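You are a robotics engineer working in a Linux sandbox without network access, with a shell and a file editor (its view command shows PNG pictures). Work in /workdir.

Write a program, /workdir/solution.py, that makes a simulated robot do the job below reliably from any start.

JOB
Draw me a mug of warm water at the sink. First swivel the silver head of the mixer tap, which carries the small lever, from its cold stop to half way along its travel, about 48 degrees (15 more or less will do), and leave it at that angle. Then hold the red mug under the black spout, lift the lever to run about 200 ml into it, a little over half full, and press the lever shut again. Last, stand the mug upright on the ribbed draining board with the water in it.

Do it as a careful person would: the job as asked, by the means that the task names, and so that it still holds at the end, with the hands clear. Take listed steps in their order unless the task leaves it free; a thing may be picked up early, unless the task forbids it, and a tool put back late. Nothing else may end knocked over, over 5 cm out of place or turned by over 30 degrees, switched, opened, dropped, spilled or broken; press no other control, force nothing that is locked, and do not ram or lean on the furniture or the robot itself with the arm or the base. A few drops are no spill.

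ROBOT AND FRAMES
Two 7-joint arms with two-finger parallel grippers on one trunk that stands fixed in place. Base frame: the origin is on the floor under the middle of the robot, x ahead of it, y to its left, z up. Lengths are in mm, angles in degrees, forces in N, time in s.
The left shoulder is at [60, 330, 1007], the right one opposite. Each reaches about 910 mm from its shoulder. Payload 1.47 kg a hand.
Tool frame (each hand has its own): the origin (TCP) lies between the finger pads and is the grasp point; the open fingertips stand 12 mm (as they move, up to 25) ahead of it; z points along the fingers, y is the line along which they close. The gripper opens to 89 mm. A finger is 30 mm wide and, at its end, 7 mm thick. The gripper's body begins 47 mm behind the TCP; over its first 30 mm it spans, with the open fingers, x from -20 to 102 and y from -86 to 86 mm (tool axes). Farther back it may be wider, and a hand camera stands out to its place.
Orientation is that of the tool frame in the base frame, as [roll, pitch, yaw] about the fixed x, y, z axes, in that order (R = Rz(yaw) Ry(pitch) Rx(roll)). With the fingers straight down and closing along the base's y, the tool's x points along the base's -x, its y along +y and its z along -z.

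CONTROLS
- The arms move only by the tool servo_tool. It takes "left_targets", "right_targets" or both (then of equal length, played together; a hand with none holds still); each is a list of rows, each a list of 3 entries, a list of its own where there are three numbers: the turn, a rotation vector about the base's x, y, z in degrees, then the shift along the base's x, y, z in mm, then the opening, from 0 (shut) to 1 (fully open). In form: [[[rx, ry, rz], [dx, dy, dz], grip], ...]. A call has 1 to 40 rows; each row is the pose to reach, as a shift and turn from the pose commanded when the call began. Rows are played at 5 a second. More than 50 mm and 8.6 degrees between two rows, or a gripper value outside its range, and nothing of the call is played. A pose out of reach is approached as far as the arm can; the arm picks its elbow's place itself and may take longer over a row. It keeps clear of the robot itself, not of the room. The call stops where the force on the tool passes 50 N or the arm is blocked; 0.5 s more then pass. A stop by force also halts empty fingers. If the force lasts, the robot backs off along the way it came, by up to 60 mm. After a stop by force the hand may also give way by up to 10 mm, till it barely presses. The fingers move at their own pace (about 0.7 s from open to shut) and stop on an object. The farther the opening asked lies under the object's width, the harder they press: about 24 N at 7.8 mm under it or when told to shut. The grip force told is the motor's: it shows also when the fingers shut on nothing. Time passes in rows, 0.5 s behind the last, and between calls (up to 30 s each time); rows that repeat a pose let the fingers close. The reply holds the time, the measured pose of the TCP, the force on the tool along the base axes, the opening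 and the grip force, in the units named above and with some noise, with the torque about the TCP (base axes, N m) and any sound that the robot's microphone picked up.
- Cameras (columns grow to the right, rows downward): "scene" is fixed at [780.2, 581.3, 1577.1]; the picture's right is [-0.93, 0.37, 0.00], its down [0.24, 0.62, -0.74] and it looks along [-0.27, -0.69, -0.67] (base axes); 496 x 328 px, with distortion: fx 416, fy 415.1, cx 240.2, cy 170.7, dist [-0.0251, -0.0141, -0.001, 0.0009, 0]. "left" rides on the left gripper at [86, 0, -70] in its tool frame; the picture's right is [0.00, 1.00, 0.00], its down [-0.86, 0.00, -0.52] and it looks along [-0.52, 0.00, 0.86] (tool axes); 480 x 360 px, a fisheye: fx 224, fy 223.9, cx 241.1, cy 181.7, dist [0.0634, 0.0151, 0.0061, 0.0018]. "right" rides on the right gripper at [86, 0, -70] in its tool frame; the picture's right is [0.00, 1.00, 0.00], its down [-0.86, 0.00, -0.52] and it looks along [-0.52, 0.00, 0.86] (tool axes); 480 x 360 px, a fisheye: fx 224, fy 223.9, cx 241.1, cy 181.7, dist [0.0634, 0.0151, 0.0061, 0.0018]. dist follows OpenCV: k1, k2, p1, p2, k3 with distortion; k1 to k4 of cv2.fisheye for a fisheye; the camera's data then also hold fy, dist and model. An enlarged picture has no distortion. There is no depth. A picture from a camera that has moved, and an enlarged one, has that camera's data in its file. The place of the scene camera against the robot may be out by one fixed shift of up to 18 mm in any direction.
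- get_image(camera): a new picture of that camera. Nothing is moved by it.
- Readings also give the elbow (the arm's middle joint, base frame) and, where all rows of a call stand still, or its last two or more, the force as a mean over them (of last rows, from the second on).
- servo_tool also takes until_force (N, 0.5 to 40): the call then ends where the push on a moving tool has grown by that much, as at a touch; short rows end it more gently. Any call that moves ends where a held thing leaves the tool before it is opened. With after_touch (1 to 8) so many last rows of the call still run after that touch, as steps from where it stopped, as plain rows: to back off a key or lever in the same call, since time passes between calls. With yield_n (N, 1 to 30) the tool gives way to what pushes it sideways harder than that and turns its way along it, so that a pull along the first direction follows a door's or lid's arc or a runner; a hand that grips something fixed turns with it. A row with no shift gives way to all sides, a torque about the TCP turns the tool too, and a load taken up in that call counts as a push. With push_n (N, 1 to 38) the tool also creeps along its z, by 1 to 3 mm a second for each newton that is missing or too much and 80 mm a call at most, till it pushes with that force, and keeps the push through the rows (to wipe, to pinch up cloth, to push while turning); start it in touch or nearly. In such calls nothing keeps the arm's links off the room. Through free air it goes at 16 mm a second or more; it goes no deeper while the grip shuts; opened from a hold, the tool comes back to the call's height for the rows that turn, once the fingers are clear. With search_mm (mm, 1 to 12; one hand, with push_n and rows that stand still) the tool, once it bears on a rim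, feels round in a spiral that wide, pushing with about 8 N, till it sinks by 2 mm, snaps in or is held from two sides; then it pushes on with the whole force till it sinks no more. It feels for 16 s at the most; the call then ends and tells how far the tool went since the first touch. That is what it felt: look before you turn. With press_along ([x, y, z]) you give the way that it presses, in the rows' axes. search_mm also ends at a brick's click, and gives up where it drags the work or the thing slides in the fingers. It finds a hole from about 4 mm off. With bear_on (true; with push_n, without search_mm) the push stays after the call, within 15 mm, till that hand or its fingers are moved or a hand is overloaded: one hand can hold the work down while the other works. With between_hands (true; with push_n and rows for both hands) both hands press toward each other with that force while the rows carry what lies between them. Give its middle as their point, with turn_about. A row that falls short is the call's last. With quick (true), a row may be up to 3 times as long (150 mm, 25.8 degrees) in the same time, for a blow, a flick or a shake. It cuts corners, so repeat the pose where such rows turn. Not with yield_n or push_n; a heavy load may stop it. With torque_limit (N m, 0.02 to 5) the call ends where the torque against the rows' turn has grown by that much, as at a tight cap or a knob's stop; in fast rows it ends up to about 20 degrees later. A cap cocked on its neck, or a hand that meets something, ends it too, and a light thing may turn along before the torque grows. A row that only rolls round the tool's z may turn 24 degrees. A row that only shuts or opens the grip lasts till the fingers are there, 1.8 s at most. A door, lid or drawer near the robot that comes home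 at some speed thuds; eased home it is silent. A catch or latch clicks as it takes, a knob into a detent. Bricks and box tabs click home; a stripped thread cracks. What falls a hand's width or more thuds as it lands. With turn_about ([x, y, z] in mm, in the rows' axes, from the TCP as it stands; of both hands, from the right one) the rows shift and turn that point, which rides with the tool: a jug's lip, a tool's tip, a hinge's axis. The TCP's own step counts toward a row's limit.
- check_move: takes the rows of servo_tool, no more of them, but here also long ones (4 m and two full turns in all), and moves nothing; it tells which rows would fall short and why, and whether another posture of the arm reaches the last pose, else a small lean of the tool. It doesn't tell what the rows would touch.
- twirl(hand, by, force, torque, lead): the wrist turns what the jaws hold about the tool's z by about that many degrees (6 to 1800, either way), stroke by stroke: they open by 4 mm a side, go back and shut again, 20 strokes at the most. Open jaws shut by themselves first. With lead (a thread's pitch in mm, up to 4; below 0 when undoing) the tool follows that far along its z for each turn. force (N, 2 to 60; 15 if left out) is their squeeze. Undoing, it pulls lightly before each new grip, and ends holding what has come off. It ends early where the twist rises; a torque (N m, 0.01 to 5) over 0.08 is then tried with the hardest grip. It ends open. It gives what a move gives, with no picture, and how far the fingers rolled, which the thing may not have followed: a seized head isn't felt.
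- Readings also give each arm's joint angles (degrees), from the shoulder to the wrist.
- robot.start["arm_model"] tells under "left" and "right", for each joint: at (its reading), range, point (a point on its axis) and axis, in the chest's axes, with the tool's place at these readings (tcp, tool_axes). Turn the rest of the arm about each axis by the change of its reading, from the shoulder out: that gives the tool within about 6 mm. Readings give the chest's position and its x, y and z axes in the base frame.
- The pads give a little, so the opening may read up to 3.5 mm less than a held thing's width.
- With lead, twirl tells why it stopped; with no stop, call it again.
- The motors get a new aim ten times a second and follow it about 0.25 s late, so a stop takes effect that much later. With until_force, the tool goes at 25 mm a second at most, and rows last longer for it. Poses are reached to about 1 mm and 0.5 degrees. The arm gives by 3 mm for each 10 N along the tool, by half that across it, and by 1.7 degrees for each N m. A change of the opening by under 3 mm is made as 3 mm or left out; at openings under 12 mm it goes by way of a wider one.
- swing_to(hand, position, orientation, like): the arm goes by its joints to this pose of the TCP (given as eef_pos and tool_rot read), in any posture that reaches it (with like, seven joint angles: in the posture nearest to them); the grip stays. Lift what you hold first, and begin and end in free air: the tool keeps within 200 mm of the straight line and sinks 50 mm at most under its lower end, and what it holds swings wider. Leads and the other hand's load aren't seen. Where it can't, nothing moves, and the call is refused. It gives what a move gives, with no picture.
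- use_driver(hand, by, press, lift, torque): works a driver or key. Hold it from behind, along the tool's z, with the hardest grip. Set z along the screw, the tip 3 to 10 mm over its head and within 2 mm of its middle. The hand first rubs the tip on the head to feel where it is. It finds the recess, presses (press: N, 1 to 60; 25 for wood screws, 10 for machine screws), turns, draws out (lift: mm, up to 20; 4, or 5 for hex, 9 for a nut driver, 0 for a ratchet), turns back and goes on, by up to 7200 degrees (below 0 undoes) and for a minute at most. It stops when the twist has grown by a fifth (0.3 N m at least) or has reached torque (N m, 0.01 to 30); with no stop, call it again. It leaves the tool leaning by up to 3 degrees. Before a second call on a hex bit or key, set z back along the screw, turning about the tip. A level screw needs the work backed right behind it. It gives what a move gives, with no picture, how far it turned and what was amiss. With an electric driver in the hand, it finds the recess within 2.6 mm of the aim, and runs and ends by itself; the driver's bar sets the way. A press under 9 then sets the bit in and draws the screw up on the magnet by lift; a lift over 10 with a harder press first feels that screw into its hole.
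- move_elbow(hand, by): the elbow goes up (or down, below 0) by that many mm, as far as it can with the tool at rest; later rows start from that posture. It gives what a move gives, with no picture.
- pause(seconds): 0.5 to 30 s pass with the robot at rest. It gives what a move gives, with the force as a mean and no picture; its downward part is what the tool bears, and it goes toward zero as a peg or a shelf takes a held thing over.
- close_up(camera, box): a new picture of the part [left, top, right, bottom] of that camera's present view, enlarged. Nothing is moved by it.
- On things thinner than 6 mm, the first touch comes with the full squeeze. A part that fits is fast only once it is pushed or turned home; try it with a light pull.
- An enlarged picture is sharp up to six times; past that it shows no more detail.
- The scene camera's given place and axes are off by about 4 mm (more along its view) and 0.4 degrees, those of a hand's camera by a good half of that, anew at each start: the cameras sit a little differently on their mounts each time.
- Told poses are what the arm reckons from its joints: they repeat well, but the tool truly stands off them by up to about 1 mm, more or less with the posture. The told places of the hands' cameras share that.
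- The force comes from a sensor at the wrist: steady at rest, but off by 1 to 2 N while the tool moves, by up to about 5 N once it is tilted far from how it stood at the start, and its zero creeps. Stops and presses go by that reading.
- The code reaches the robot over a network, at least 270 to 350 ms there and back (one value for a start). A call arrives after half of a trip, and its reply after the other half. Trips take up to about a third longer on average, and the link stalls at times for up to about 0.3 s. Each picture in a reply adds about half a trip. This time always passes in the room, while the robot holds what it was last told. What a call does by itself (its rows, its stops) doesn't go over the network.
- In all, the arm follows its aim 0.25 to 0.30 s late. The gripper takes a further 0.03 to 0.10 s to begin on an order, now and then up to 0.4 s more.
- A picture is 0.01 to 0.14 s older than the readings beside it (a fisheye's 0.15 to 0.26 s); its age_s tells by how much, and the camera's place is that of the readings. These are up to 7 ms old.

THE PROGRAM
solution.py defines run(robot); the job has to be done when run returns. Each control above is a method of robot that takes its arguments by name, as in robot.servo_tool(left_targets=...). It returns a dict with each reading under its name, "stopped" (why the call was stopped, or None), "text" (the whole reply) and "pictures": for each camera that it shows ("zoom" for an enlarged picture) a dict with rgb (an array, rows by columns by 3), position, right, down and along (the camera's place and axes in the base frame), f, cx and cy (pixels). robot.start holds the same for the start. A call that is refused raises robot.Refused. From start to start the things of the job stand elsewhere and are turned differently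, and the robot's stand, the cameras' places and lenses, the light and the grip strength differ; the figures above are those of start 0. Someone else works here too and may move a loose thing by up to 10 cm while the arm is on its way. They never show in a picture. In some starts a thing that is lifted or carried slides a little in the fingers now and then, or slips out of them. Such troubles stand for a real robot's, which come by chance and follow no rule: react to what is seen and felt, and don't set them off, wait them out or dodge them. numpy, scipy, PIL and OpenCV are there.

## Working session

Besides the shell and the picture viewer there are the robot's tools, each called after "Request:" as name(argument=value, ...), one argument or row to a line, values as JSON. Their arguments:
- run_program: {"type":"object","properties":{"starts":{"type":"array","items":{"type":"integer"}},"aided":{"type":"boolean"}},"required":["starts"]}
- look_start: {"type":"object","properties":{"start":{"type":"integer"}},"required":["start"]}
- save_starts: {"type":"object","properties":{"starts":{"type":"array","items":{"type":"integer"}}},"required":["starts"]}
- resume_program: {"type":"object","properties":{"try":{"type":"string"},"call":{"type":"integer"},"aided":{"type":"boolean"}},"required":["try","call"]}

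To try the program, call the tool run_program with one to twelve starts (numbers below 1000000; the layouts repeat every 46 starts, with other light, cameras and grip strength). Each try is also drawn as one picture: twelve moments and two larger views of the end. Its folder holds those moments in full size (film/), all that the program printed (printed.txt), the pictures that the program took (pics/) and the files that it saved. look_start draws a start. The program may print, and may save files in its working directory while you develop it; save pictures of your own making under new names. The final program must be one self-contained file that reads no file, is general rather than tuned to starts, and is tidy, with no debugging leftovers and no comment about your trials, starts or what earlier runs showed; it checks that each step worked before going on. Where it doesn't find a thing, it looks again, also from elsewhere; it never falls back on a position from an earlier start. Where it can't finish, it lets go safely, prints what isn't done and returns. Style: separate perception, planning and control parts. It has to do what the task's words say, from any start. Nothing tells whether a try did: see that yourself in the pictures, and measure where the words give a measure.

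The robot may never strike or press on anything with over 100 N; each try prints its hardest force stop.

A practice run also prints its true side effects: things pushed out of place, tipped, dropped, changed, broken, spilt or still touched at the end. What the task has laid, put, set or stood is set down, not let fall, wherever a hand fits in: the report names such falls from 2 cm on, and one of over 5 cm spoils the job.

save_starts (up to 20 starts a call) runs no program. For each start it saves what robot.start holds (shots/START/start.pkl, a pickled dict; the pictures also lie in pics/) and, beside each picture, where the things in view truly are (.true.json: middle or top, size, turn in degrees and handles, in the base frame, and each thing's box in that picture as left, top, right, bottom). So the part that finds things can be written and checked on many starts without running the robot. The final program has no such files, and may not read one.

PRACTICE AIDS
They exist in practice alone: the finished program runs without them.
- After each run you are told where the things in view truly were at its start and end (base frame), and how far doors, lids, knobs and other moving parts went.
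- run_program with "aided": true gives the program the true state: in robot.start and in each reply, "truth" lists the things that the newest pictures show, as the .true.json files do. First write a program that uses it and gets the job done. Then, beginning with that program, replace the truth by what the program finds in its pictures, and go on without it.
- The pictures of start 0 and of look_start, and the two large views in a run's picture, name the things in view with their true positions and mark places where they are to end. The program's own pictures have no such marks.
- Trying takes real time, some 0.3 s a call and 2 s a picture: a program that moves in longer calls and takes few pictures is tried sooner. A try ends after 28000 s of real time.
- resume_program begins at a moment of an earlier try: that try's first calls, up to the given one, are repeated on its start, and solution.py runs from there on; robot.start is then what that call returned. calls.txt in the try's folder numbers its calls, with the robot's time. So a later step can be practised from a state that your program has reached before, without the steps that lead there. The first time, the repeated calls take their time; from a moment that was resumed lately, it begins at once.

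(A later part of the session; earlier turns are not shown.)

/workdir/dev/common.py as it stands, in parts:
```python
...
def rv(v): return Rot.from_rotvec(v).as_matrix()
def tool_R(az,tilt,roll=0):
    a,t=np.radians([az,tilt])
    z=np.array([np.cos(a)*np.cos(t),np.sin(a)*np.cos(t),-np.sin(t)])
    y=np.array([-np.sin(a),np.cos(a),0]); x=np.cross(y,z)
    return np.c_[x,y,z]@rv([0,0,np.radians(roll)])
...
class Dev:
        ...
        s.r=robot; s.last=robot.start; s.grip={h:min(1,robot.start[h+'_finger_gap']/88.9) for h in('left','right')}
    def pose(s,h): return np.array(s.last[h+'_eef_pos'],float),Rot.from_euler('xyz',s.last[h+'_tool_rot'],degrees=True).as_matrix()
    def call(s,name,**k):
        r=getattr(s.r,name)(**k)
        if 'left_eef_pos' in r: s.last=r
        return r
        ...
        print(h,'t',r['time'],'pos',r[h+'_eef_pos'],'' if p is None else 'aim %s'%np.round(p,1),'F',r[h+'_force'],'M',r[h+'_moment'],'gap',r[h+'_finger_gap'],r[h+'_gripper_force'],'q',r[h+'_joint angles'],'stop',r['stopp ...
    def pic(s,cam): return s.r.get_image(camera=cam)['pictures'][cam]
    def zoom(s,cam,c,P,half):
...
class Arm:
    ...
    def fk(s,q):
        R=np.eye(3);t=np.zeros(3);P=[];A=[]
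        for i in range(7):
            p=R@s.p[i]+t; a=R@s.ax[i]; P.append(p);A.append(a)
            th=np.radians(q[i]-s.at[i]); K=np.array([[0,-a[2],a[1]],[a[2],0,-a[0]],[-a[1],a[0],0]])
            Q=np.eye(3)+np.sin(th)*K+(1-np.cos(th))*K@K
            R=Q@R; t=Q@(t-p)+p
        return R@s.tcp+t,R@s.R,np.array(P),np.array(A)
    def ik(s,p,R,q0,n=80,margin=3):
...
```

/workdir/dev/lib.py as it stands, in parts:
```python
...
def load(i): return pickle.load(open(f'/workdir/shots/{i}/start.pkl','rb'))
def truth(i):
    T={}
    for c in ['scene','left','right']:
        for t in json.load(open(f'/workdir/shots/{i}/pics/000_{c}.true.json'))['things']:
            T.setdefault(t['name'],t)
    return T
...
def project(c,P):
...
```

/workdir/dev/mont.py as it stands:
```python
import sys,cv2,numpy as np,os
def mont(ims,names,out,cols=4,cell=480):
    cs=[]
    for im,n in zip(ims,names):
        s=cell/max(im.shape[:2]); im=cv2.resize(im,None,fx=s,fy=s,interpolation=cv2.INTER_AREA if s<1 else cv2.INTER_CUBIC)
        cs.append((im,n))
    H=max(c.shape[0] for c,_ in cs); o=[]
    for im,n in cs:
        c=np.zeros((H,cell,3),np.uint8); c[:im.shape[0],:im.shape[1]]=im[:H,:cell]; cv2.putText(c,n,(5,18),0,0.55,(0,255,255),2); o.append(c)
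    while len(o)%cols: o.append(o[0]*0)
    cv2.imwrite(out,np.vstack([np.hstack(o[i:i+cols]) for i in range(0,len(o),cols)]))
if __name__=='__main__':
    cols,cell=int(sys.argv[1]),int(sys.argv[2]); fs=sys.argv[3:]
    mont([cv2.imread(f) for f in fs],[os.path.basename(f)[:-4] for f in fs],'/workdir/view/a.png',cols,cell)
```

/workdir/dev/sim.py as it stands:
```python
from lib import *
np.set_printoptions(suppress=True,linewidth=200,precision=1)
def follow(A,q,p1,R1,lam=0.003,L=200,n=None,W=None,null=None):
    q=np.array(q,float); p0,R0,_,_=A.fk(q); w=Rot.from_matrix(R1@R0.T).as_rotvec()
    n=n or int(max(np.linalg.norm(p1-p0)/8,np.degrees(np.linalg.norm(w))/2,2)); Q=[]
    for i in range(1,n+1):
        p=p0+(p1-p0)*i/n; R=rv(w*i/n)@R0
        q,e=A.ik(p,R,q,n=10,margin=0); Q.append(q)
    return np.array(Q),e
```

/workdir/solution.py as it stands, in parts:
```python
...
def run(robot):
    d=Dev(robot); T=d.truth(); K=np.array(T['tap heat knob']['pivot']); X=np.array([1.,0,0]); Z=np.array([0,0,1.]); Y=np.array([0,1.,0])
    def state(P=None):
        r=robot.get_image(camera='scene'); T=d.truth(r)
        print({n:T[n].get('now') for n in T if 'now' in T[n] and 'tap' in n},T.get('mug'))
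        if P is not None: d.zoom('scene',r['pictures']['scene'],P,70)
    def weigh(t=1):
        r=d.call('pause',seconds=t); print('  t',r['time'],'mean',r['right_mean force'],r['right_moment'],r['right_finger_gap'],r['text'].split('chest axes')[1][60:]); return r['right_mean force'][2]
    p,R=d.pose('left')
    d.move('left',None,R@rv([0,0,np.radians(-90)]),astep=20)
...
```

View /workdir/view/a.png

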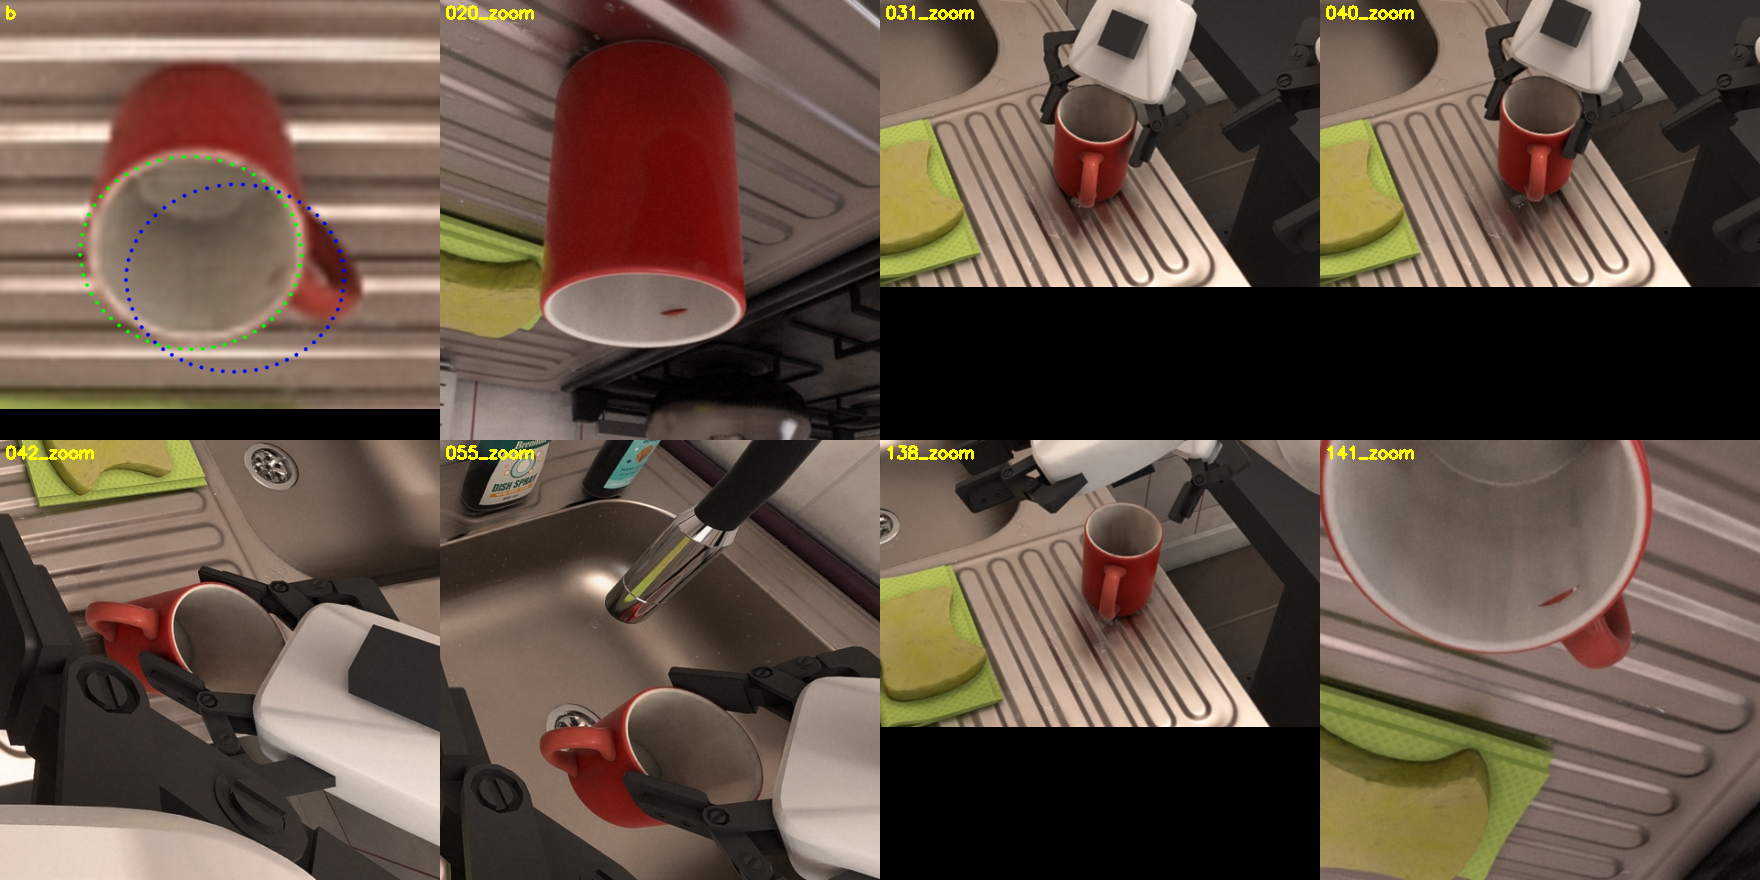

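```bash
cd /workdir/dev && python3 - <<'E'
from lib import *
from mont import mont
ims=[]
for i,cam in((13,'right'),(13,'left')):
    st=load(i); K=np.array(truth(i)['tap heat knob']['pivot']); c=st['pictures'][cam]
    s=1.0; xs=np.arange(200,-700,-1/s); ys=np.arange(450,-550,-1/s); Y,X=np.meshgrid(ys,xs)
    P=np.c_[X.ravel()+K[0],Y.ravel()+K[1],np.full(X.size,860)]
    uv=project(c,P).astype(np.float32).reshape(*X.shape,2); im=cv2.remap(c['rgb'][:,:,::-1],uv,None,cv2.INTER_CUBIC)
    for v in range(-700,500,100):
        cv2.line(im,(0,int((200-v)*s)),(2000,int((200-v)*s)),(0,200,0),1); cv2.putText(im,str(v),(2,int((200-v)*s)-2),0,0.5,(0,255,255),1)
        cv2.line(im,(int((450-v)*s),0),(int((450-v)*s),2000),(0,200,0),1); cv2.putText(im,str(v),(int((450-v)*s),40),0,0.5,(0,255,255),1)
    ims.append(im)
mont(ims,['r','l'],'/workdir/view/a.png',2,900)
for i in range(46):
    st=load(i); K=truth(i)['tap heat knob']['pivot']
    if K[1]>-20 or i<5: print(i,K,st['right_elbow'],st['right_eef_pos'],st['left_eef_pos'],np.round(st['right_joint angles']))
print(min(load(i)[h+'_eef_pos'][2] for i in range(46) for h in('left','right')),max(load(i)[h+'_eef_pos'][2] for i in range(46) for h in('left','right')))
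E
```

```text
0 [858.0, -61.0, 926.0] [55.9, -379.0, 1300.9] [366.3, -138.5, 1205.0] [372.6, 120.2, 1229.6] [  62.  -18.  -22.   94.   -7.  103. -141.]
1 [758.0, -60.0, 926.0] [45.1, -389.0, 1298.0] [367.5, -135.7, 1161.0] [356.1, 162.5, 1148.1] [  59.  -21.  -20.  104.   -7.   96. -140.]
2 [758.0, -60.0, 926.0] [-2.2, -407.8, 1286.9] [343.7, -188.8, 1151.4] [364.6, 144.0, 1199.4] [  45.  -29.  -12.  113.   -6.   96. -146.]
3 [708.0, -11.0, 926.0] [21.9, -359.0, 1300.9] [353.8, -167.3, 1222.7] [351.8, 172.5, 1145.4] [  34.  -20.   -3.   93.   -1.  106. -150.]
4 [758.0, -61.0, 926.0] [61.9, -400.0, 1296.0] [354.2, -166.9, 1236.1] [380.9, 90.8, 1228.8] [  71.  -22.  -28.   89.  -11.  110. -139.]
5 [758.0, -11.0, 926.0] [15.0, -356.0, 1300.1] [360.9, -153.5, 1187.1] [345.6, 184.1, 1187.0] [  30.  -20.    0.  101.    0.  100. -150.]
8 [808.0, -11.0, 926.0] [-3.0, -356.0, 1296.9] [360.7, -153.0, 1135.9] [330.8, 209.1, 1219.5] [  26.  -23.    4.  112.    1.   91. -151.]
10 [808.0, -11.0, 926.0] [28.9, -358.0, 1302.1] [365.2, -141.7, 1191.4] [367.1, 136.4, 1161.5] [  37.  -18.   -4.   98.   -1.  100. -147.]
13 [708.0, -10.0, 926.0] [67.3, -202.2, 1276.1] [434.0, -330.1, 1189.2] [353.9, 168.1, 1189.2] [-75. -31.  49.  95.  24. 106. 156.]
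14 [808.0, -10.0, 926.0] [50.9, -362.1, 1303.1] [375.3, -111.6, 1163.7] [348.3, 178.8, 1230.6] [  52.  -16.  -14.  100.   -4.   95. -142.]
15 [808.0, -10.0, 926.0] [39.0, -364.0, 1301.9] [373.7, -117.2, 1143.4] [363.9, 145.1, 1146.7] [  46.  -18.   -9.  106.   -3.   92. -143.]
16 [758.0, -10.0, 926.0] [2.1, -356.0, 1297.9] [362.1, -149.4, 1141.2] [358.2, 157.7, 1215.6] [  27.  -22.    3.  110.    1.   92. -150.]
19 [808.0, -11.0, 926.0] [55.9, -354.0, 1303.9] [374.8, -112.5, 1191.7] [361.9, 149.2, 1179.3] [  51.  -14.  -13.   94.   -3.  100. -142.]
20 [808.0, -11.0, 926.0] [51.0, -354.1, 1304.0] [377.5, -104.7, 1162.7] [336.8, 199.3, 1212.1] [  48.  -15.  -10.  100.   -3.   95. -142.]
21 [758.0, -10.0, 926.0] [40.0, -362.0, 1302.2] [373.5, -117.4, 1152.2] [352.0, 172.0, 1197.7] [  46.  -17.   -9.  104.   -3.   93. -143.]
27 [708.0, -11.0, 926.0] [3.1, -355.1, 1298.0] [353.0, -168.3, 1193.6] [339.4, 196.0, 1149.4] [  26.  -22.    2.  101.    1.  101. -152.]
33 [808.0, -11.0, 926.0] [-0.1, -357.1, 1297.1] [358.0, -158.6, 1160.8] [349.8, 175.6, 1178.6] [  26.  -23.    3.  107.    1.   96. -151.]
36 [708.0, -10.0, 926.0] [41.1, -363.0, 1301.9] [358.3, -158.0, 1235.7] [359.3, 155.4, 1208.4] [  45.  -17.  -11.   88.   -3.  108. -146.]
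45 [708.0, -10.0, 926.0] [60.0, -366.9, 1302.1] [365.8, -139.9, 1229.9] [348.1, 179.0, 1224.1] [  60.  -16.  -21.   87.   -6.  107. -142.]
1134.2 1239.6
```

View /workdir/view/a.png

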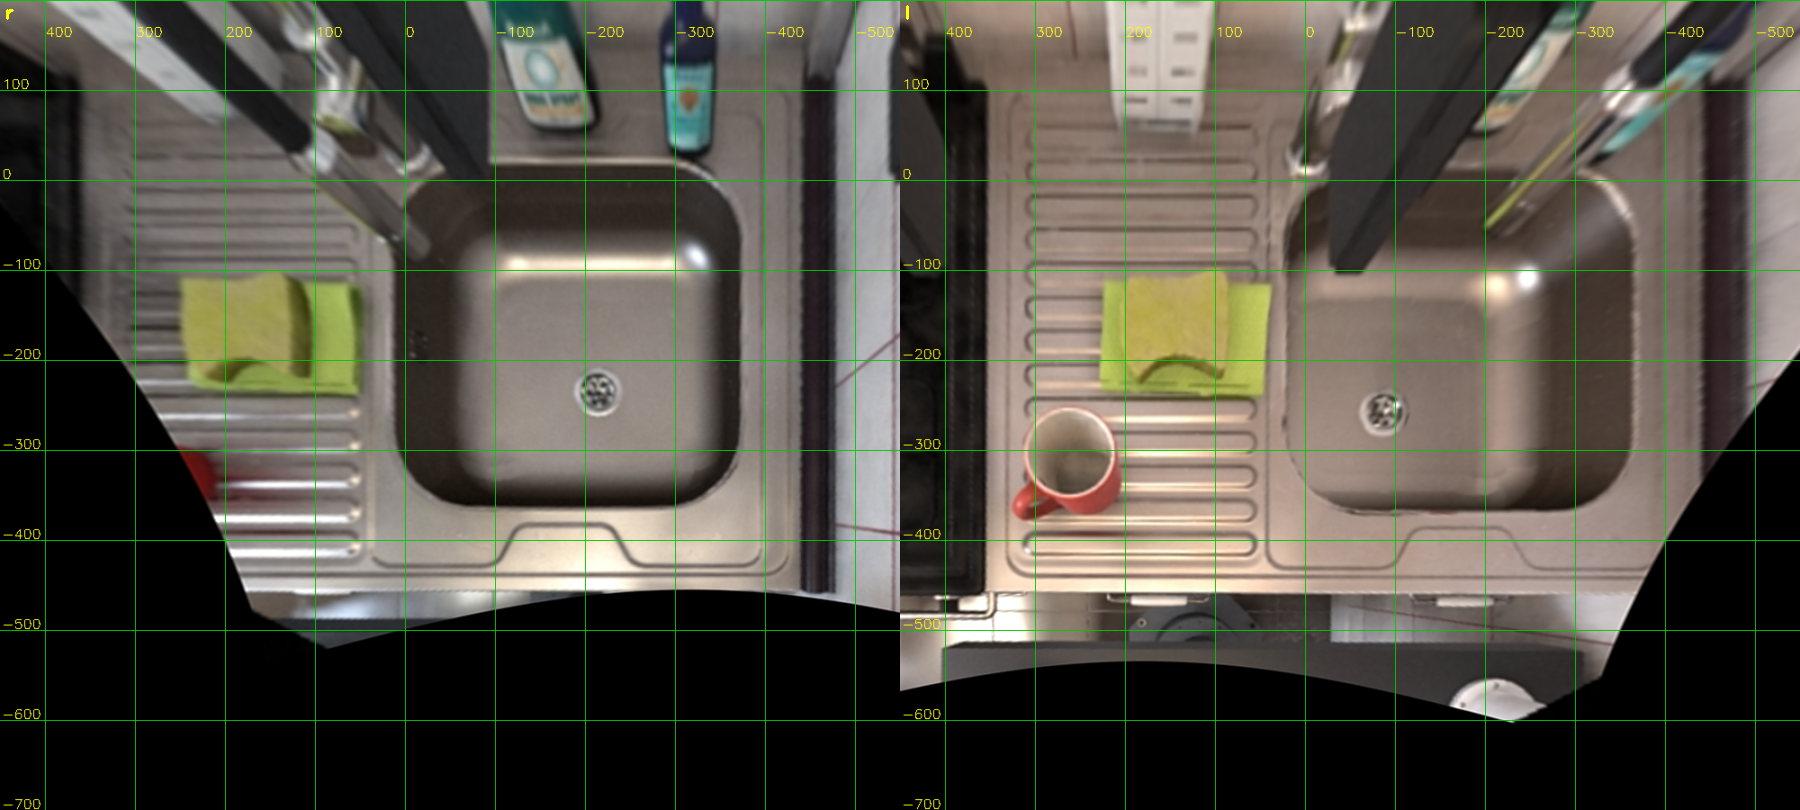

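```bash
cd /workdir/dev && cat >> sim.py <<'E'
# capsules in the zero posture, relative to the shoulder: (link index, a, b, radius)
CAPS=[(1,(0,-10,0),(0,45,0),48),(1,(0,40,20),(0,0,150),45),(2,(0,0,150),(0,0,210),42),(2,(0,0,210),(52,-45,293),45),
      (3,(52,45,293),(52,-45,293),46),(3,(52,45,293),(-25,10,340),42),(3,(-25,10,340),(-25,0,460),40),
      (4,(-25,0,460),(-25,0,500),40),(4,(-25,0,500),(-25,-75,580),36),(4,(-25,-75,580),(-25,-75,635),38),
      (5,(-25,-40,635),(-25,10,635),40),(5,(-25,0,635),(-101,0,635),40),(5,(-101,0,625),(-101,0,732),44)]
def frames(A,q):
    R=np.eye(3);t=np.zeros(3);F=[]
    for i in range(7):
        p=R@A.p[i]+t; a=R@A.ax[i]; Q=rv(a*np.radians(q[i]-A.at[i])); R=Q@R; t=Q@(t-p)+p; F.append((R,t))
    return F
def spheres(A,q,n=5):
    if not hasattr(A,'F0'): A.F0=frames(A,np.zeros(7))
    F=frames(A,q); out=[]
    for l,a,b,r in CAPS:
        P=np.linspace(a,b,n)+A.p[0]; R0,t0=A.F0[l]; R,t=F[l]
        out.append(np.c_[((P-t0)@R0)@R.T+t,np.full(n,r)])
    return np.vstack(out)
HAND=[(0,0,-150,39),(0,0,-120,38),(0,18,-90,33),(0,-18,-90,33),(0,26,-68,26),(0,-26,-68,26),(0,0,-68,26),(90,0,-79,19),(60,0,-103,9),(-43,10,-98,25),(-43,-10,-98,25)]
def hand_spheres(p,R,gap=89):
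    S=list(HAND); y=gap/2; z=12+13*(1-(gap/89)**2)
    for s in(1,-1): S+=[(0,s*(y+4),z-12,13),(0,s*(y+7),z-35,14),(0,s*(45+32*gap/89),-45-18*gap/89,11)]
    S=np.array(S,float); return np.c_[S[:,:3]@R.T+p,S[:,3]]
E
python3 - <<'E'
from sim import *
from mont import mont
st=load(0); L=Arm(st,'left'); R=Arm(st,'right'); c=st['pictures']['scene']
items=[('007_start0/pics/013_scene',[30.6,70.7,11.7,36.7,-85.6,46,65.5],None),('007_start0/pics/021_scene',[22.1,61.0,8.2,53.2,-97.1,17.2,122.9],None),
('007_start0/pics/042_scene',[29.1, 52.0, -1.6, 63.7, -157.1, 25.3, 153.7],None),('005_start0/pics/021_scene',[-31.1,50,94,81.9,-50.7,98.3,-124.9],None),
('008_start0/pics/051_scene',None,[-54.4,21.1,64.4,129.7,-56.7,-0.6,-154]),('008_start0/pics/039_scene',None,[54.9, 13.3, -12.3, 119.7, -54.9, 4.6, -117.6])]
ims=[]
for f,ql,qr in items:
    im=cv2.resize(cv2.imread('/workdir/runs/'+f+'.png'),None,fx=2,fy=2,interpolation=cv2.INTER_CUBIC); m=np.zeros(im.shape[:2],np.uint8)
    for A,q in((L,ql),(R,qr)):
        if q is None: continue
        p,Rr,_,_=A.fk(q)
        for s in np.vstack([spheres(A,q,12),hand_spheres(p,Rr,40)]):
            u,v=project(c,s[:3])[0]*2; d=(s[:3]-c['position'])@c['along']; cv2.circle(m,(int(u),int(v)),int(2*c['f']*s[3]/d),255,-1)
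    cv2.drawContours(im,cv2.findContours(m,cv2.RETR_LIST,cv2.CHAIN_APPROX_NONE)[0],-1,(0,160,0),2); ims.append(im)
mont(ims,['']*6,'/workdir/view/a.png',3,640)
for i in range(46):
    s=load(i)
    for h in('left','right'):
        q=np.array(s[h+'_joint angles'])
        if q[6]>-120 or abs(q[2])>45 or abs(q[4])>25: print(i,h,q,s[h+'_eef_pos'],s[h+'_tool_rot'],s[h+'_elbow'])
E
```

```text
13 right [-75.1 -31.1  49.   94.6  23.8 105.5 156.2] [434.0, -330.1, 1189.2] [-179.9, 0.1, -180.0] [67.3, -202.2, 1276.1]
```

View /workdir/view/a.png

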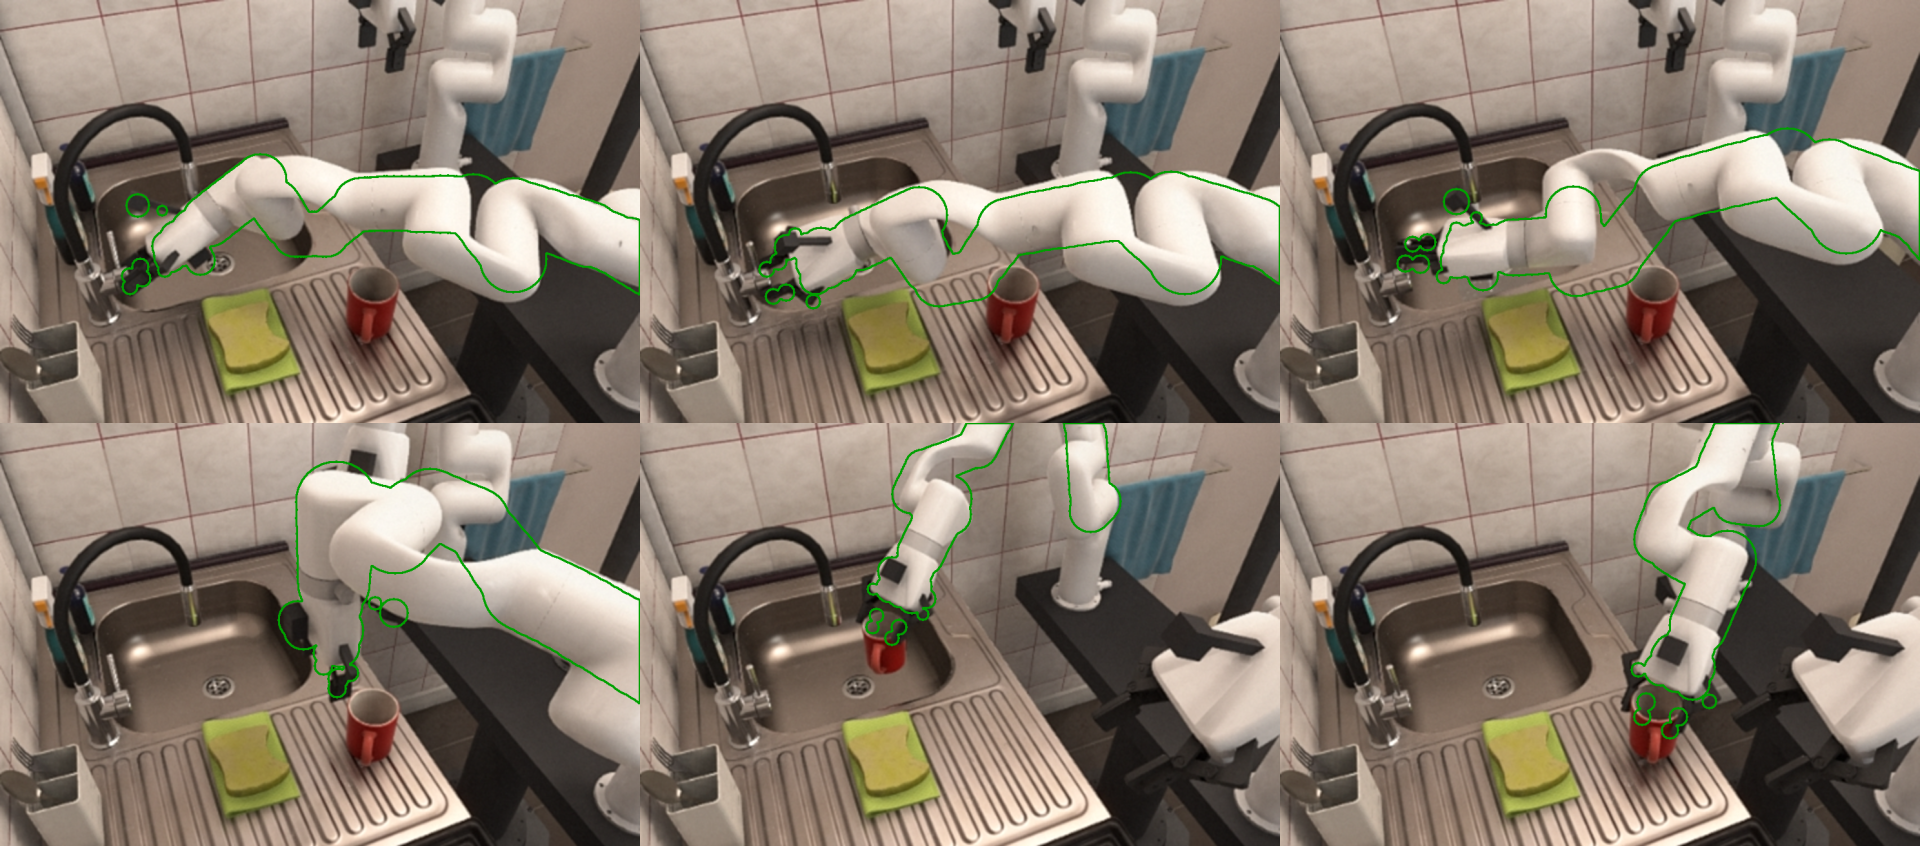

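```bash
cd /workdir/dev && python3 - <<'E'
s=open('sim.py').read()
a=s.index('CAPS=['); b=s.index('def frames')
s=s[:a]+'''CAPS=[(1,(0,-10,0),(0,75,0),45),(1,(0,80,0),(0,80,120),42),(1,(0,80,120),(0,0,130),42),(2,(0,0,130),(0,0,270),44),(2,(0,0,270),(52,0,293),44),
      (3,(52,0,293),(52,-72,293),43),(3,(52,-72,293),(-25,-72,385),41),(3,(-25,-72,385),(-25,0,385),41),(3,(-25,0,385),(-25,0,490),42),
      (4,(-25,0,490),(-25,-65,570),36),(4,(-25,-65,570),(-25,-70,635),38),
      (5,(-25,-40,635),(-25,10,635),40),(5,(-25,0,635),(-101,0,635),40),(5,(-101,0,625),(-101,0,732),44)]
'''+s[b:]
s=s.replace("P=np.linspace(a,b,n)+A.p[0]","P=np.linspace(a,b,n)*[1,-np.sign(A.p[0,1]),1]+A.p[0]")
s+='''
def world(K):
    S=[]; c=K+[35,-2,0]; o=K+[-158,-101,0]; u=(o-c)/np.linalg.norm(o-c); r=108.5
    for z in np.arange(995,1130,10): S.append([*c[:2],z,11])
    for z in np.arange(992,1130,10): S.append([*o[:2],z,13])
    for t in np.linspace(0,np.pi,30): p=c+u*r*(1-np.cos(t)); S.append([*p[:2],1120+r*np.sin(t),11])
    return np.array(S)
def dist(S,T): return (np.linalg.norm(S[:,None,:3]-T[None,:,:3],axis=2)-S[:,None,3]-T[None,:,3]).min()
def body(A,q,gap=89):
    p,R,_,_=A.fk(q); return np.vstack([spheres(A,q),hand_spheres(p,R,gap)])
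def report(A,Q,K,gap=89,other=None):
    W=world(K); r=np.full(5,999.)
    for q in Q[::2].tolist()+[Q[-1]]:
        S=body(A,np.array(q),gap); d=S[:,:3]-K
        m=(d[:,0]-S[:,3]<-250)&(d[:,0]+S[:,3]>-450)&(d[:,1]+S[:,3]>20)&(d[:,1]-S[:,3]<350)
        r=np.minimum(r,[dist(S,W),(d[:,1]-S[:,3]+460).min(),(S[m,2]-S[m,3]-955).min() if m.any() else 999,(S[:,2]-S[:,3]-860).min(),dist(S,other) if other is not None else 999])
    return 'spout %4d wall %4d mugs %4d top %4d other %4d'%tuple(r)
'''
open('sim.py','w').write(s)
E
python3 - <<'E'
from sim import *
st=load(0); L=Arm(st,'left'); R=Arm(st,'right'); X=np.array([1.,0,0]); Z=np.array([0,0,1.])
print('check block',report(R,np.array([[-81.8, 16.7, 92.6, 140.1, -61.1, -1.9, -145.9]]),np.array([858,-61,926.])))
for K in ([858,-61],[808,-111],[708,-111],[708,-11],[808,-11]):
    K=np.array(K+[926.]); print('K',K)
    C=K+[-13,0,0]; Rm=tool_R(0,25,180); R0=rv(X*np.radians(14))@Rm; R1=rv(-X*np.radians(34))@Rm
    q=np.array([21.4, -11.5, 10.2, 84.7, 1.8, 106.6, 31.6])
    for name,p,Rr in [('view',C+[-160,70,130],Rm),('pre',C-Rm[:,2]*70,Rm),('pre2',C-R0[:,2]*55,R0),('grip',C-R0[:,2]*17,R0),('turn',C-R1[:,2]*17,R1),('back',C-R1[:,2]*70,R1)]:
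        Q,e=follow(L,q,p,Rr); q=Q[-1]; print('  L %5s'%name,q.round(),'%d'%e,report(L,Q,K,60))
    def plane(p): return np.degrees(np.arctan2(p[1]+330,p[0]-60))
    t=12; B=K+[-343,160,-6]; S=K+[-163,-103,-6]; 
    Rg=tool_R(plane(B),t,180); q,e=R.ik(B-Rg[:,2]*100+30*Z,Rg,[plane(B),0,0,140,0,-30,0]); print('  R pre',q.round(),e)
    Rs=tool_R(plane(S)+5,t,180); u=Rs[:,2]*[1,1,0]; V=S-u*70
    for name,p,Rr in [('grip',B,Rg),('stage',V+15*Z,tool_R(plane(V)+5,t,180)),('fill',S,Rs)]:
        Q,e=follow(R,q,p,Rr); q=Q[-1]; print('  R %5s'%name,q.round(),'%d'%e,report(R,Q,K,78))
    O=body(R,q,78)
    for az in (-5,-20):
        Rl=tool_R(az,25,180); G=K+[-9,0,64]; q=np.array([41.2, -48.5, -39.4, 134.7, -35.1, 32.4, 8.4])
        for name,p,Rr in [('view',C+[-200,120,180],Rl),('pre',G-Rl[:,2]*70,Rl),('lever',G-Rl[:,2]*12,Rl)]:
            Q,e=follow(L,q,p,Rr); q=Q[-1]; print('  L %5s'%name,q.round(),'%d'%e,report(L,Q,K,30,O))
E
```

```text
check block spout  101 wall    6 mugs  999 top   70 other  999
K [858. -61. 926.]
  L  view [ 22.  18.  11. 100. -92.  31. 103.] 0 spout   99 wall  452 mugs   78 top  101 other  999
  L   pre [ 26.  49.  11.  68. -94.  33. 101.] 0 spout   22 wall  382 mugs   20 top   73 other  999
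  L  pre2 [ 29.  56.  11.  59. -90.  41.  84.] 0 spout   24 wall  373 mugs   16 top   63 other  999
  L  grip [ 28.  67.  12.  43. -87.  41.  76.] 0 spout   27 wall  373 mugs   17 top   47 other  999
  L  turn [  21.   62.    9.   52. -108.   13.  141.] 0 spout   29 wall  377 mugs    4 top   37 other  999
  L  back [  22.   47.    7.   72. -122.   15.  159.] 0 spout   57 wall  413 mugs    4 top   40 other  999
  R pre [ 43.  17.  -0. 153.  -0. -68.   0.] 0
  R  grip [ 43.  36.  -0. 131.  -0. -65.   0.] 0 spout  226 wall  138 mugs  -81 top   -3 other  999
  R stage [ 22.  31. -13. 139. -11. -68.   9.] 0 spout   66 wall  136 mugs  -81 top   -2 other  999
  R  fill [ 21.  40. -12. 123. -11. -62.  11.] 0 spout   32 wall  136 mugs  999 top   -3 other  999
  L  view [ 19.   3.   6. 112. -88.  19.  96.] 0 spout  175 wall  517 mugs  128 top  101 other  191
  L   pre [ 24.  44.   9.  69. -85.  26.  90.] 0 spout   41 wall  402 mugs   76 top  101 other   83
  L lever [ 23.  60.  12.  48. -79.  27.  78.] 0 spout   23 wall  398 mugs   80 top  101 other   72
  L  view [  18.    6.   -1.  109. -100.   -3.   99.] 0 spout  180 wall  532 mugs  128 top  101 other  202
  L   pre [ 19.  44.   5.  71. -83.   4.  81.] 0 spout   66 wall  434 mugs   74 top  101 other  109
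  L lever [ 16.  59.  15.  52. -71.  10.  60.] 0 spout   19 wall  416 mugs   62 top  101 other   93
K [ 808. -111.  926.]
  L  view [ 24.  16.  18. 103. -90.  39. 105.] 0 spout   99 wall  452 mugs   78 top  101 other  999
  L   pre [ 29.  47.  16.  72. -96.  42. 104.] 0 spout   22 wall  382 mugs   20 top   73 other  999
  L  pre2 [ 32.  54.  16.  63. -93.  49.  87.] 0 spout   24 wall  373 mugs   16 top   63 other  999
  L  grip [ 32.  62.  16.  51. -92.  47.  82.] 0 spout   27 wall  373 mugs   17 top   47 other  999
  L  turn [  23.   56.   15.   63. -115.   22.  147.] 0 spout   29 wall  377 mugs    4 top   37 other  999
  L  back [  23.   43.   15.   80. -121.   25.  157.] 0 spout   57 wall  413 mugs    4 top   40 other  999
  R pre [ 43.  10.  -0. 167.  -0. -75.   0.] 0
  R  grip [ 43.  31.  -0. 145.  -0. -74.   0.] 0 spout  227 wall  188 mugs  -81 top   -3 other  999
  R stage [ 21.  27. -16. 150. -11. -75.   8.] 0 spout   68 wall  154 mugs  -81 top   -2 other  999
  R  fill [ 20.  35. -15. 136. -10. -69.  10.] 0 spout   32 wall  156 mugs  999 top   -3 other  999
  L  view [ 17.   0.  18. 116. -85.  27.  98.] 0 spout  175 wall  517 mugs  128 top  101 other  188
  L   pre [ 25.  42.  19.  73. -92.  36.  95.] 0 spout   41 wall  402 mugs   76 top  101 other   81
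  L lever [ 25.  55.  19.  56. -89.  35.  87.] 0 spout   23 wall  398 mugs   84 top  101 other   70
  L  view [ 10.   0.  16. 115. -96.   6.  99.] 0 spout  180 wall  532 mugs  128 top  101 other  199
  L   pre [ 17.  40.  18.  77. -98.  15.  92.] 0 spout   66 wall  434 mugs   74 top  101 other  107
  L lever [ 18.  54.  20.  60. -90.  16.  79.] 0 spout   19 wall  416 mugs   82 top  101 other   92
K [ 708. -111.  926.]
  L  view [ 13.   3.  37. 119. -87.  45. 110.] 0 spout   99 wall  452 mugs   78 top  101 other  999
  L   pre [  21.   35.   33.   95. -104.   54.  115.] 0 spout   22 wall  382 mugs   19 top   72 other  999
  L  pre2 [  26.   41.   31.   88. -102.   61.   99.] 0 spout   24 wall  373 mugs   18 top   63 other  999
  L  grip [  25.   46.   30.   82. -104.   59.   97.] 0 spout   27 wall  374 mugs   17 top   47 other  999
  L  turn [  12.   42.   35.   92. -129.   39.  158.] 0 spout   29 wall  377 mugs    4 top   37 other  999
  L  back [  10.   32.   36.  104. -127.   41.  162.] 0 spout   57 wall  413 mugs    4 top   40 other  999
  R pre [ 51.   5.  -0. 178.  -0. -82.   0.] 8.680307073496179
  R  grip [ 51.  27.   0. 158.  -0. -83.   0.] 0 spout  213 wall  189 mugs  -81 top   -3 other  999
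  R stage [ 27.  22. -21. 168. -12. -88.   6.] 0 spout   66 wall  145 mugs  -81 top   -2 other  999
  R  fill [ 27.  29. -19. 155. -11. -82.   9.] 0 spout   32 wall  147 mugs  999 top   -3 other  999
  L  view [  3. -19.  36. 131. -73.  25.  97.] 0 spout  175 wall  517 mugs  128 top  101 other  190
  L   pre [  11.   30.   42.   96. -103.   48.  106.] 0 spout   41 wall  402 mugs   76 top  101 other   82
  L lever [  13.   40.   39.   86. -106.   47.  103.] 0 spout   23 wall  398 mugs   84 top  101 other   71
  L  view [-21. -27.  46. 136. -66.  -7.  84.] 0 spout  180 wall  532 mugs  128 top  101 other  201
  L   pre [-93. -42. 110. 105. -52. -17.  88.] 0 spout   66 wall  434 mugs   74 top  101 other  108
  L lever [-108.  -46.  124.   92.  -52.  -13.   88.] 0 spout   19 wall  416 mugs   89 top  101 other   93
K [708. -11. 926.]
  L  view [-16. -16.  48. 133. -87.  22. 112.] 0 spout   99 wall  452 mugs   78 top  101 other  999
  L   pre [  -6.   29.   52.  112. -114.   52.  119.] 0 spout   22 wall  382 mugs   20 top   73 other  999
  L  pre2 [   0.   34.   49.  107. -111.   60.  104.] 0 spout   24 wall  372 mugs   16 top   63 other  999
  L  grip [   1.   39.   46.  101. -115.   59.  102.] 0 spout   27 wall  373 mugs   17 top   47 other  999
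  L  turn [ -17.   41.   56.  108. -141.   41.  158.] 0 spout   29 wall  377 mugs    4 top   37 other  999
  L  back [ -23.   31.   61.  118. -139.   41.  163.] 0 spout   57 wall  413 mugs    4 top   40 other  999
  R pre [ 58.  12.  -0. 164.  -0. -74.   0.] 0
  R  grip [ 58.  31.  -0. 143.  -0. -72.   0.] 0 spout  200 wall   90 mugs  -81 top   -3 other  999
  R stage [ 35.  23. -18. 162. -11. -84.   6.] 0 spout   60 wall   87 mugs  -81 top   -2 other  999
  R  fill [ 35.  30. -17. 149. -10. -78.   9.] 0 spout   32 wall   87 mugs  999 top   -3 other  999
  L  view [ -7. -33.  29. 145. -66.   5.  85.] 0 spout  175 wall  517 mugs  128 top  101 other  200
  L   pre [ -20.   26.   64.  112. -111.   45.  109.] 0 spout   41 wall  402 mugs   76 top  101 other   85
  L lever [ -14.   37.   59.  102. -117.   46.  106.] 0 spout   23 wall  398 mugs   84 top  101 other   76
  L  view [ -3. -29.  19. 151. -47. -13.  52.] 0 spout  180 wall  532 mugs  128 top  101 other  210
  L   pre [-95. -30. 114. 124. -24. -25.  47.] 0 spout   66 wall  434 mugs   74 top  101 other  114
  L lever [-111.  -37.  126.  111.  -26.  -25.   51.] 0 spout   19 wall  416 mugs   54 top  101 other   97
K [808. -11. 926.]
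  L  view [  8.   6.  22. 116. -97.  28. 110.] 0 spout   99 wall  452 mugs   78 top  101 other  999
  L   pre [  15.   36.   21.   90. -108.   36.  113.] 0 spout   22 wall  382 mugs   19 top   72 other  999
  L  pre2 [  19.   41.   20.   84. -103.   44.   97.] 0 spout   24 wall  372 mugs   18 top   63 other  999
  L  grip [  19.   48.   19.   76. -103.   42.   94.] 0 spout   27 wall  373 mugs   17 top   47 other  999
  L  turn [   5.   47.   28.   79. -136.   23.  158.] 0 spout   29 wall  377 mugs    4 top   37 other  999
  L  back [   2.   36.   30.   94. -138.   26.  165.] 0 spout   57 wall  413 mugs    4 top   40 other  999
  R pre [ 50.  17.  -0. 153.  -0. -68.   0.] 0
  R  grip [ 50.  36.  -0. 130.  -0. -65.   0.] 0 spout  216 wall   89 mugs  -81 top   -3 other  999
  R stage [ 28.  28. -14. 145. -11. -72.   8.] 0 spout   63 wall   87 mugs  -81 top   -2 other  999
  R  fill [ 27.  37. -13. 130. -11. -66.  10.] 0 spout   32 wall   87 mugs  999 top   -3 other  999
  L  view [  3.  -9.  17. 125. -90.  12.  99.] 0 spout  175 wall  517 mugs  128 top  101 other  196
  L   pre [  11.   31.   22.   90. -101.   28.  103.] 0 spout   41 wall  403 mugs   76 top  101 other   84
  L lever [  12.   42.   21.   76. -100.   27.   98.] 0 spout   23 wall  398 mugs   84 top  101 other   74
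  L  view [-26. -10.  40. 136. -33. -16.  35.] 0 spout  180 wall  532 mugs  128 top  101 other  207
  L   pre [-132.  -34.  147.  102.  -24.  -18.   39.] 0 spout   66 wall  434 mugs   69 top  101 other  112
  L lever [-142.  -44.  156.   86.  -25.  -14.   40.] 0 spout   19 wall  416 mugs   45 top  101 other   96
```

```bash
cd /workdir/dev && cat > plansim.py <<'E'
from sim import *
import sys
X=np.array([1.,0,0]); Z=np.array([0,0,1.])
def rep(A,Q,K,gap,other=None):
    W=world(K); r=np.full(5,999.)
    for q in Q[::max(1,len(Q)//8)].tolist()+[Q[-1]]:
        S=body(A,np.array(q),gap); d=S[:,:3]-K
        m=(d[:,0]-S[:,3]<-255)&(d[:,0]+S[:,3]>-450)&(d[:,1]+S[:,3]>20)&(d[:,1]-S[:,3]<350)
        r=np.minimum(r,[dist(S,W),(d[:,1]-S[:,3]+460).min(),(S[m,2]-S[m,3]-955).min() if m.any() else 999,(S[:,2]-S[:,3]-860).min(),dist(S,other) if other is not None else 999])
    return r
def plane(p,s=-330): return np.degrees(np.arctan2(p[1]-s,p[0]-60))
res={}
for i in range(0,46):
    st=load(i); T=truth(i); K=np.array(T['tap heat knob']['pivot']); A={'L':Arm(st,'left'),'R':Arm(st,'right')}
    q={'L':np.array(st['left_joint angles']),'R':np.array(st['right_joint angles'])}
    yaw=T['mug']['yaw']; M=np.array(T['mug']['centre'])-19*np.array([np.cos(np.radians(yaw)),np.sin(np.radians(yaw)),0]); M[2]=955
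    def go(h,name,p,R,seed=None,gap=89):
        o='L' if h=='R' else 'R'; p=np.array(p,float)
        if seed is None: Q,e=follow(A[h],q[h],p,R)
        else: q1,e=A[h].ik(p,R,seed,150); Q=np.linspace(q[h],q1,17)[1:]
        q[h]=Q[-1]; res.setdefault(h+' '+name,[]).append(np.r_[rep(A[h],Q,K,gap,body(A[o],q[o])),e,q[h]])
    go('R','park',[350,-290,1300],tool_R(8,90,180),[8,-20,0,85,0,110,0])
    go('L','surveyA',[440,200,1270],tool_R(0,50))
    go('L','surveyB',[440,20,1250],tool_R(0,50))
    C=K+[-13,0,0]; t=28; Rm=tool_R(0,t,180); R0=rv(X*np.radians(16))@Rm; R1=rv(-X*np.radians(32))@Rm
    go('L','high',C+[-200,130,230],Rm,[30,0,0,110,-80,30,90])
    go('L','view',C+[-130,60,110],Rm)
    go('L','pre',C-Rm[:,2]*70,Rm,gap=60); go('L','pre2',C-R0[:,2]*55,R0,gap=60); go('L','grip',C-R0[:,2]*17,R0,gap=60)
    go('L','turn',C-R1[:,2]*17,R1,gap=60); go('L','back',C-R1[:,2]*60,R1,gap=60); go('L','view2',C+[-130,60,110],Rm)
    go('L','high2',C+[-200,130,230],Rm)
    go('L','park',[480,500,1250],tool_R(20,60,180),[-20,-20,0,110,0,60,0],gap=30)
    B=K+[-343,170,29]
    go('R','over',B+[0,0,230],tool_R(plane(B),90,180),[plane(B),10,0,90,0,90,0])
    go('R','overM',M+[0,0,80],tool_R(plane(M),90,180))
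    go('R','topgrip',M+[0,0,-22],tool_R(plane(M),90,180))
    go('R','topB',B+[0,0,-12],tool_R(plane(B),90,180))
    go('R','upB',B+[0,0,130],tool_R(plane(B),90,180))
    Rg=tool_R(plane(B),22,180); G=B-30*Z-6*Rg[:,2]
    go('R','sidepre',G-Rg[:,2]*70+70*Z,Rg,[plane(B),10,0,140,0,-40,0])
    go('R','sidepre2',G-Rg[:,2]*70,Rg)
    go('R','side',G,Rg)
    S=K+[-166,-104,0]; Rs=tool_R(plane(S)+5,22,180); u=Rs[:,2]*[1,1,0]; V=S-u*80
    go('R','stage',V+15*Z,tool_R(plane(V)+5,22,180)); go('R','fill',S,Rs,gap=78)
    Rl=tool_R(-5,25,180); Gl=K+[-9,0,64]
    go('L','high3',C+[-200,130,230],Rm,[30,0,0,110,-80,30,90],gap=30)
    go('L','lpre',Gl-Rl[:,2]*70,Rl,gap=30); go('L','lever',Gl-Rl[:,2]*12,Rl,gap=10); go('L','lback',Gl-Rl[:,2]*70,Rl,gap=30); go('L','high4',C+[-200,130,230],Rm,gap=30)
    go('L','park2',[480,500,1250],tool_R(20,60,180),[-20,-20,0,110,0,60,0],gap=30)
    go('R','stage2',V+15*Z,tool_R(plane(V)+5,22,180)); go('R','down',G+15*Z,Rg)
print('%-11s'%'','spout wall mugs top other | err')
for k,v in res.items():
    v=np.array(v); print('%-11s'%k,v[:,:5].min(0).astype(int),'%.0f'%v[:,5].max(),' '.join('%d..%d'%(a,b) for a,b in zip(v[:,6:].min(0),v[:,6:].max(0))))
E
time python3 plansim.py
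```

```text
            spout wall mugs top other | err
R park      [153   2 244 101  90] 0 7..7 -17..-16 0..0 75..75 0..0 121..121 0..0
L surveyA   [262 522 176 101 219] 0 29..68 -39..-35 -20..0 112..114 -43..-19 65..77 -149..-132
L surveyB   [137 401 278 101 157] 0 29..73 -15..-14 -16..18 98..100 -38..-25 68..74 -127..-119
L high      [125 408 183 101 161] 0 27..38 -29..0 -3..8 108..137 -67..-65 23..42 77..86
L view      [ 69 432  63 101 180] 0 28..37 -2..24 -2..9 92..126 -92..-81 23..41 96..110
L pre       [ 23 382  35  81 181] 0 30..38 19..49 0..8 67..109 -100..-78 26..41 93..119
L pre2      [ 21 370  34  65 187] 0 32..41 25..56 0..8 55..103 -93..-74 36..51 74..101
L grip      [ 21 371  35  48 194] 0 30..39 30..68 0..7 38..98 -95..-70 34..49 66..101
L turn      [ 24 375  25  38 216] 0 17..31 28..61 -7..12 52..101 -137..-83 4..24 127..174
L back      [ 56 413  17  42 238] 1 14..35 20..51 -15..17 65..111 -137..-102 1..26 151..175
L view2     [ 46 414  28  58 181] 0 20..40 -2..25 -12..14 93..126 -92..-77 22..40 95..110
L high2     [ 74 435  70 101 180] 0 25..39 -30..0 -10..7 108..137 -68..-61 24..42 75..86
L park      [195 550 194 101 208] 0 -20..-20 -22..-22 -1..-1 103..103 0..0 68..68 -2..-2
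R over      [108  22 197 101 171] 39 43..58 9..43 0..0 17..69 0..0 101..117 0..0
R overM     [ 148   88 -148  -53   95] 289 38..63 -6..89 -4..5 -3..113 -2..0 73..155 0..1
R topgrip   [ 148   88 -286 -191   74] 366 39..63 -2..105 -4..5 -3..125 -2..0 56..158 0..1
R topB      [ 152   88 -282 -187   82] 322 43..58 5..99 -2..0 -3..113 -1..1 60..146 0..0
R upB       [ 192   88 -251 -156  165] 98 43..58 3..69 -2..1 -3..93 -1..0 82..128 0..0
R sidepre   [186  65  32 101 152] 0 43..58 -26..2 0..0 146..173 0..0 -38..-35 0..0
R sidepre2  [199  71 -29  65 164] 0 43..58 -2..15 0..0 146..174 0..0 -59..-49 0..0
R side      [200  88 -55  39 161] 0 43..58 12..27 0..0 132..160 0..0 -61..-47 0..0
R stage     [ 63  59 -55  39 168] 0 20..35 2..19 -23..-12 142..173 -14..-14 -63..-51 2..9
R fill      [ 16  64 999  37 389] 0 19..35 15..30 -21..-10 126..158 -15..-14 -62..-46 7..12
L high3     [180 523 183 101 212] 0 27..38 -29..0 -3..8 108..137 -67..-65 23..42 77..86
L lpre      [ 41 403  88 101  69] 0 28..37 13..43 -2..7 69..110 -102..-77 19..36 88..115
L lever     [ 20 405  79 101  67] 0 26..35 23..59 -1..6 48..99 -104..-69 17..33 76..116
L lback     [ 30 399  85 101  67] 0 28..37 13..43 -2..7 69..110 -102..-77 19..36 88..115
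L high4     [ 42 407  88 101  72] 0 27..37 -29..0 -3..8 108..137 -67..-64 23..42 77..86
L park2     [195 551 194 101 240] 0 -20..-20 -22..-22 -1..-1 103..103 0..0 68..68 -2..-2
R stage2    [ 24  60 999  39 390] 0 20..35 2..19 -23..-12 142..173 -14..-14 -63..-51 2..9
R down      [ 62  62 -41  52 159] 0 43..58 8..24 0..0 132..161 0..0 -58..-45 0..0
real	0m28.772s
user	0m28.723s
sys	0m0.116s
```

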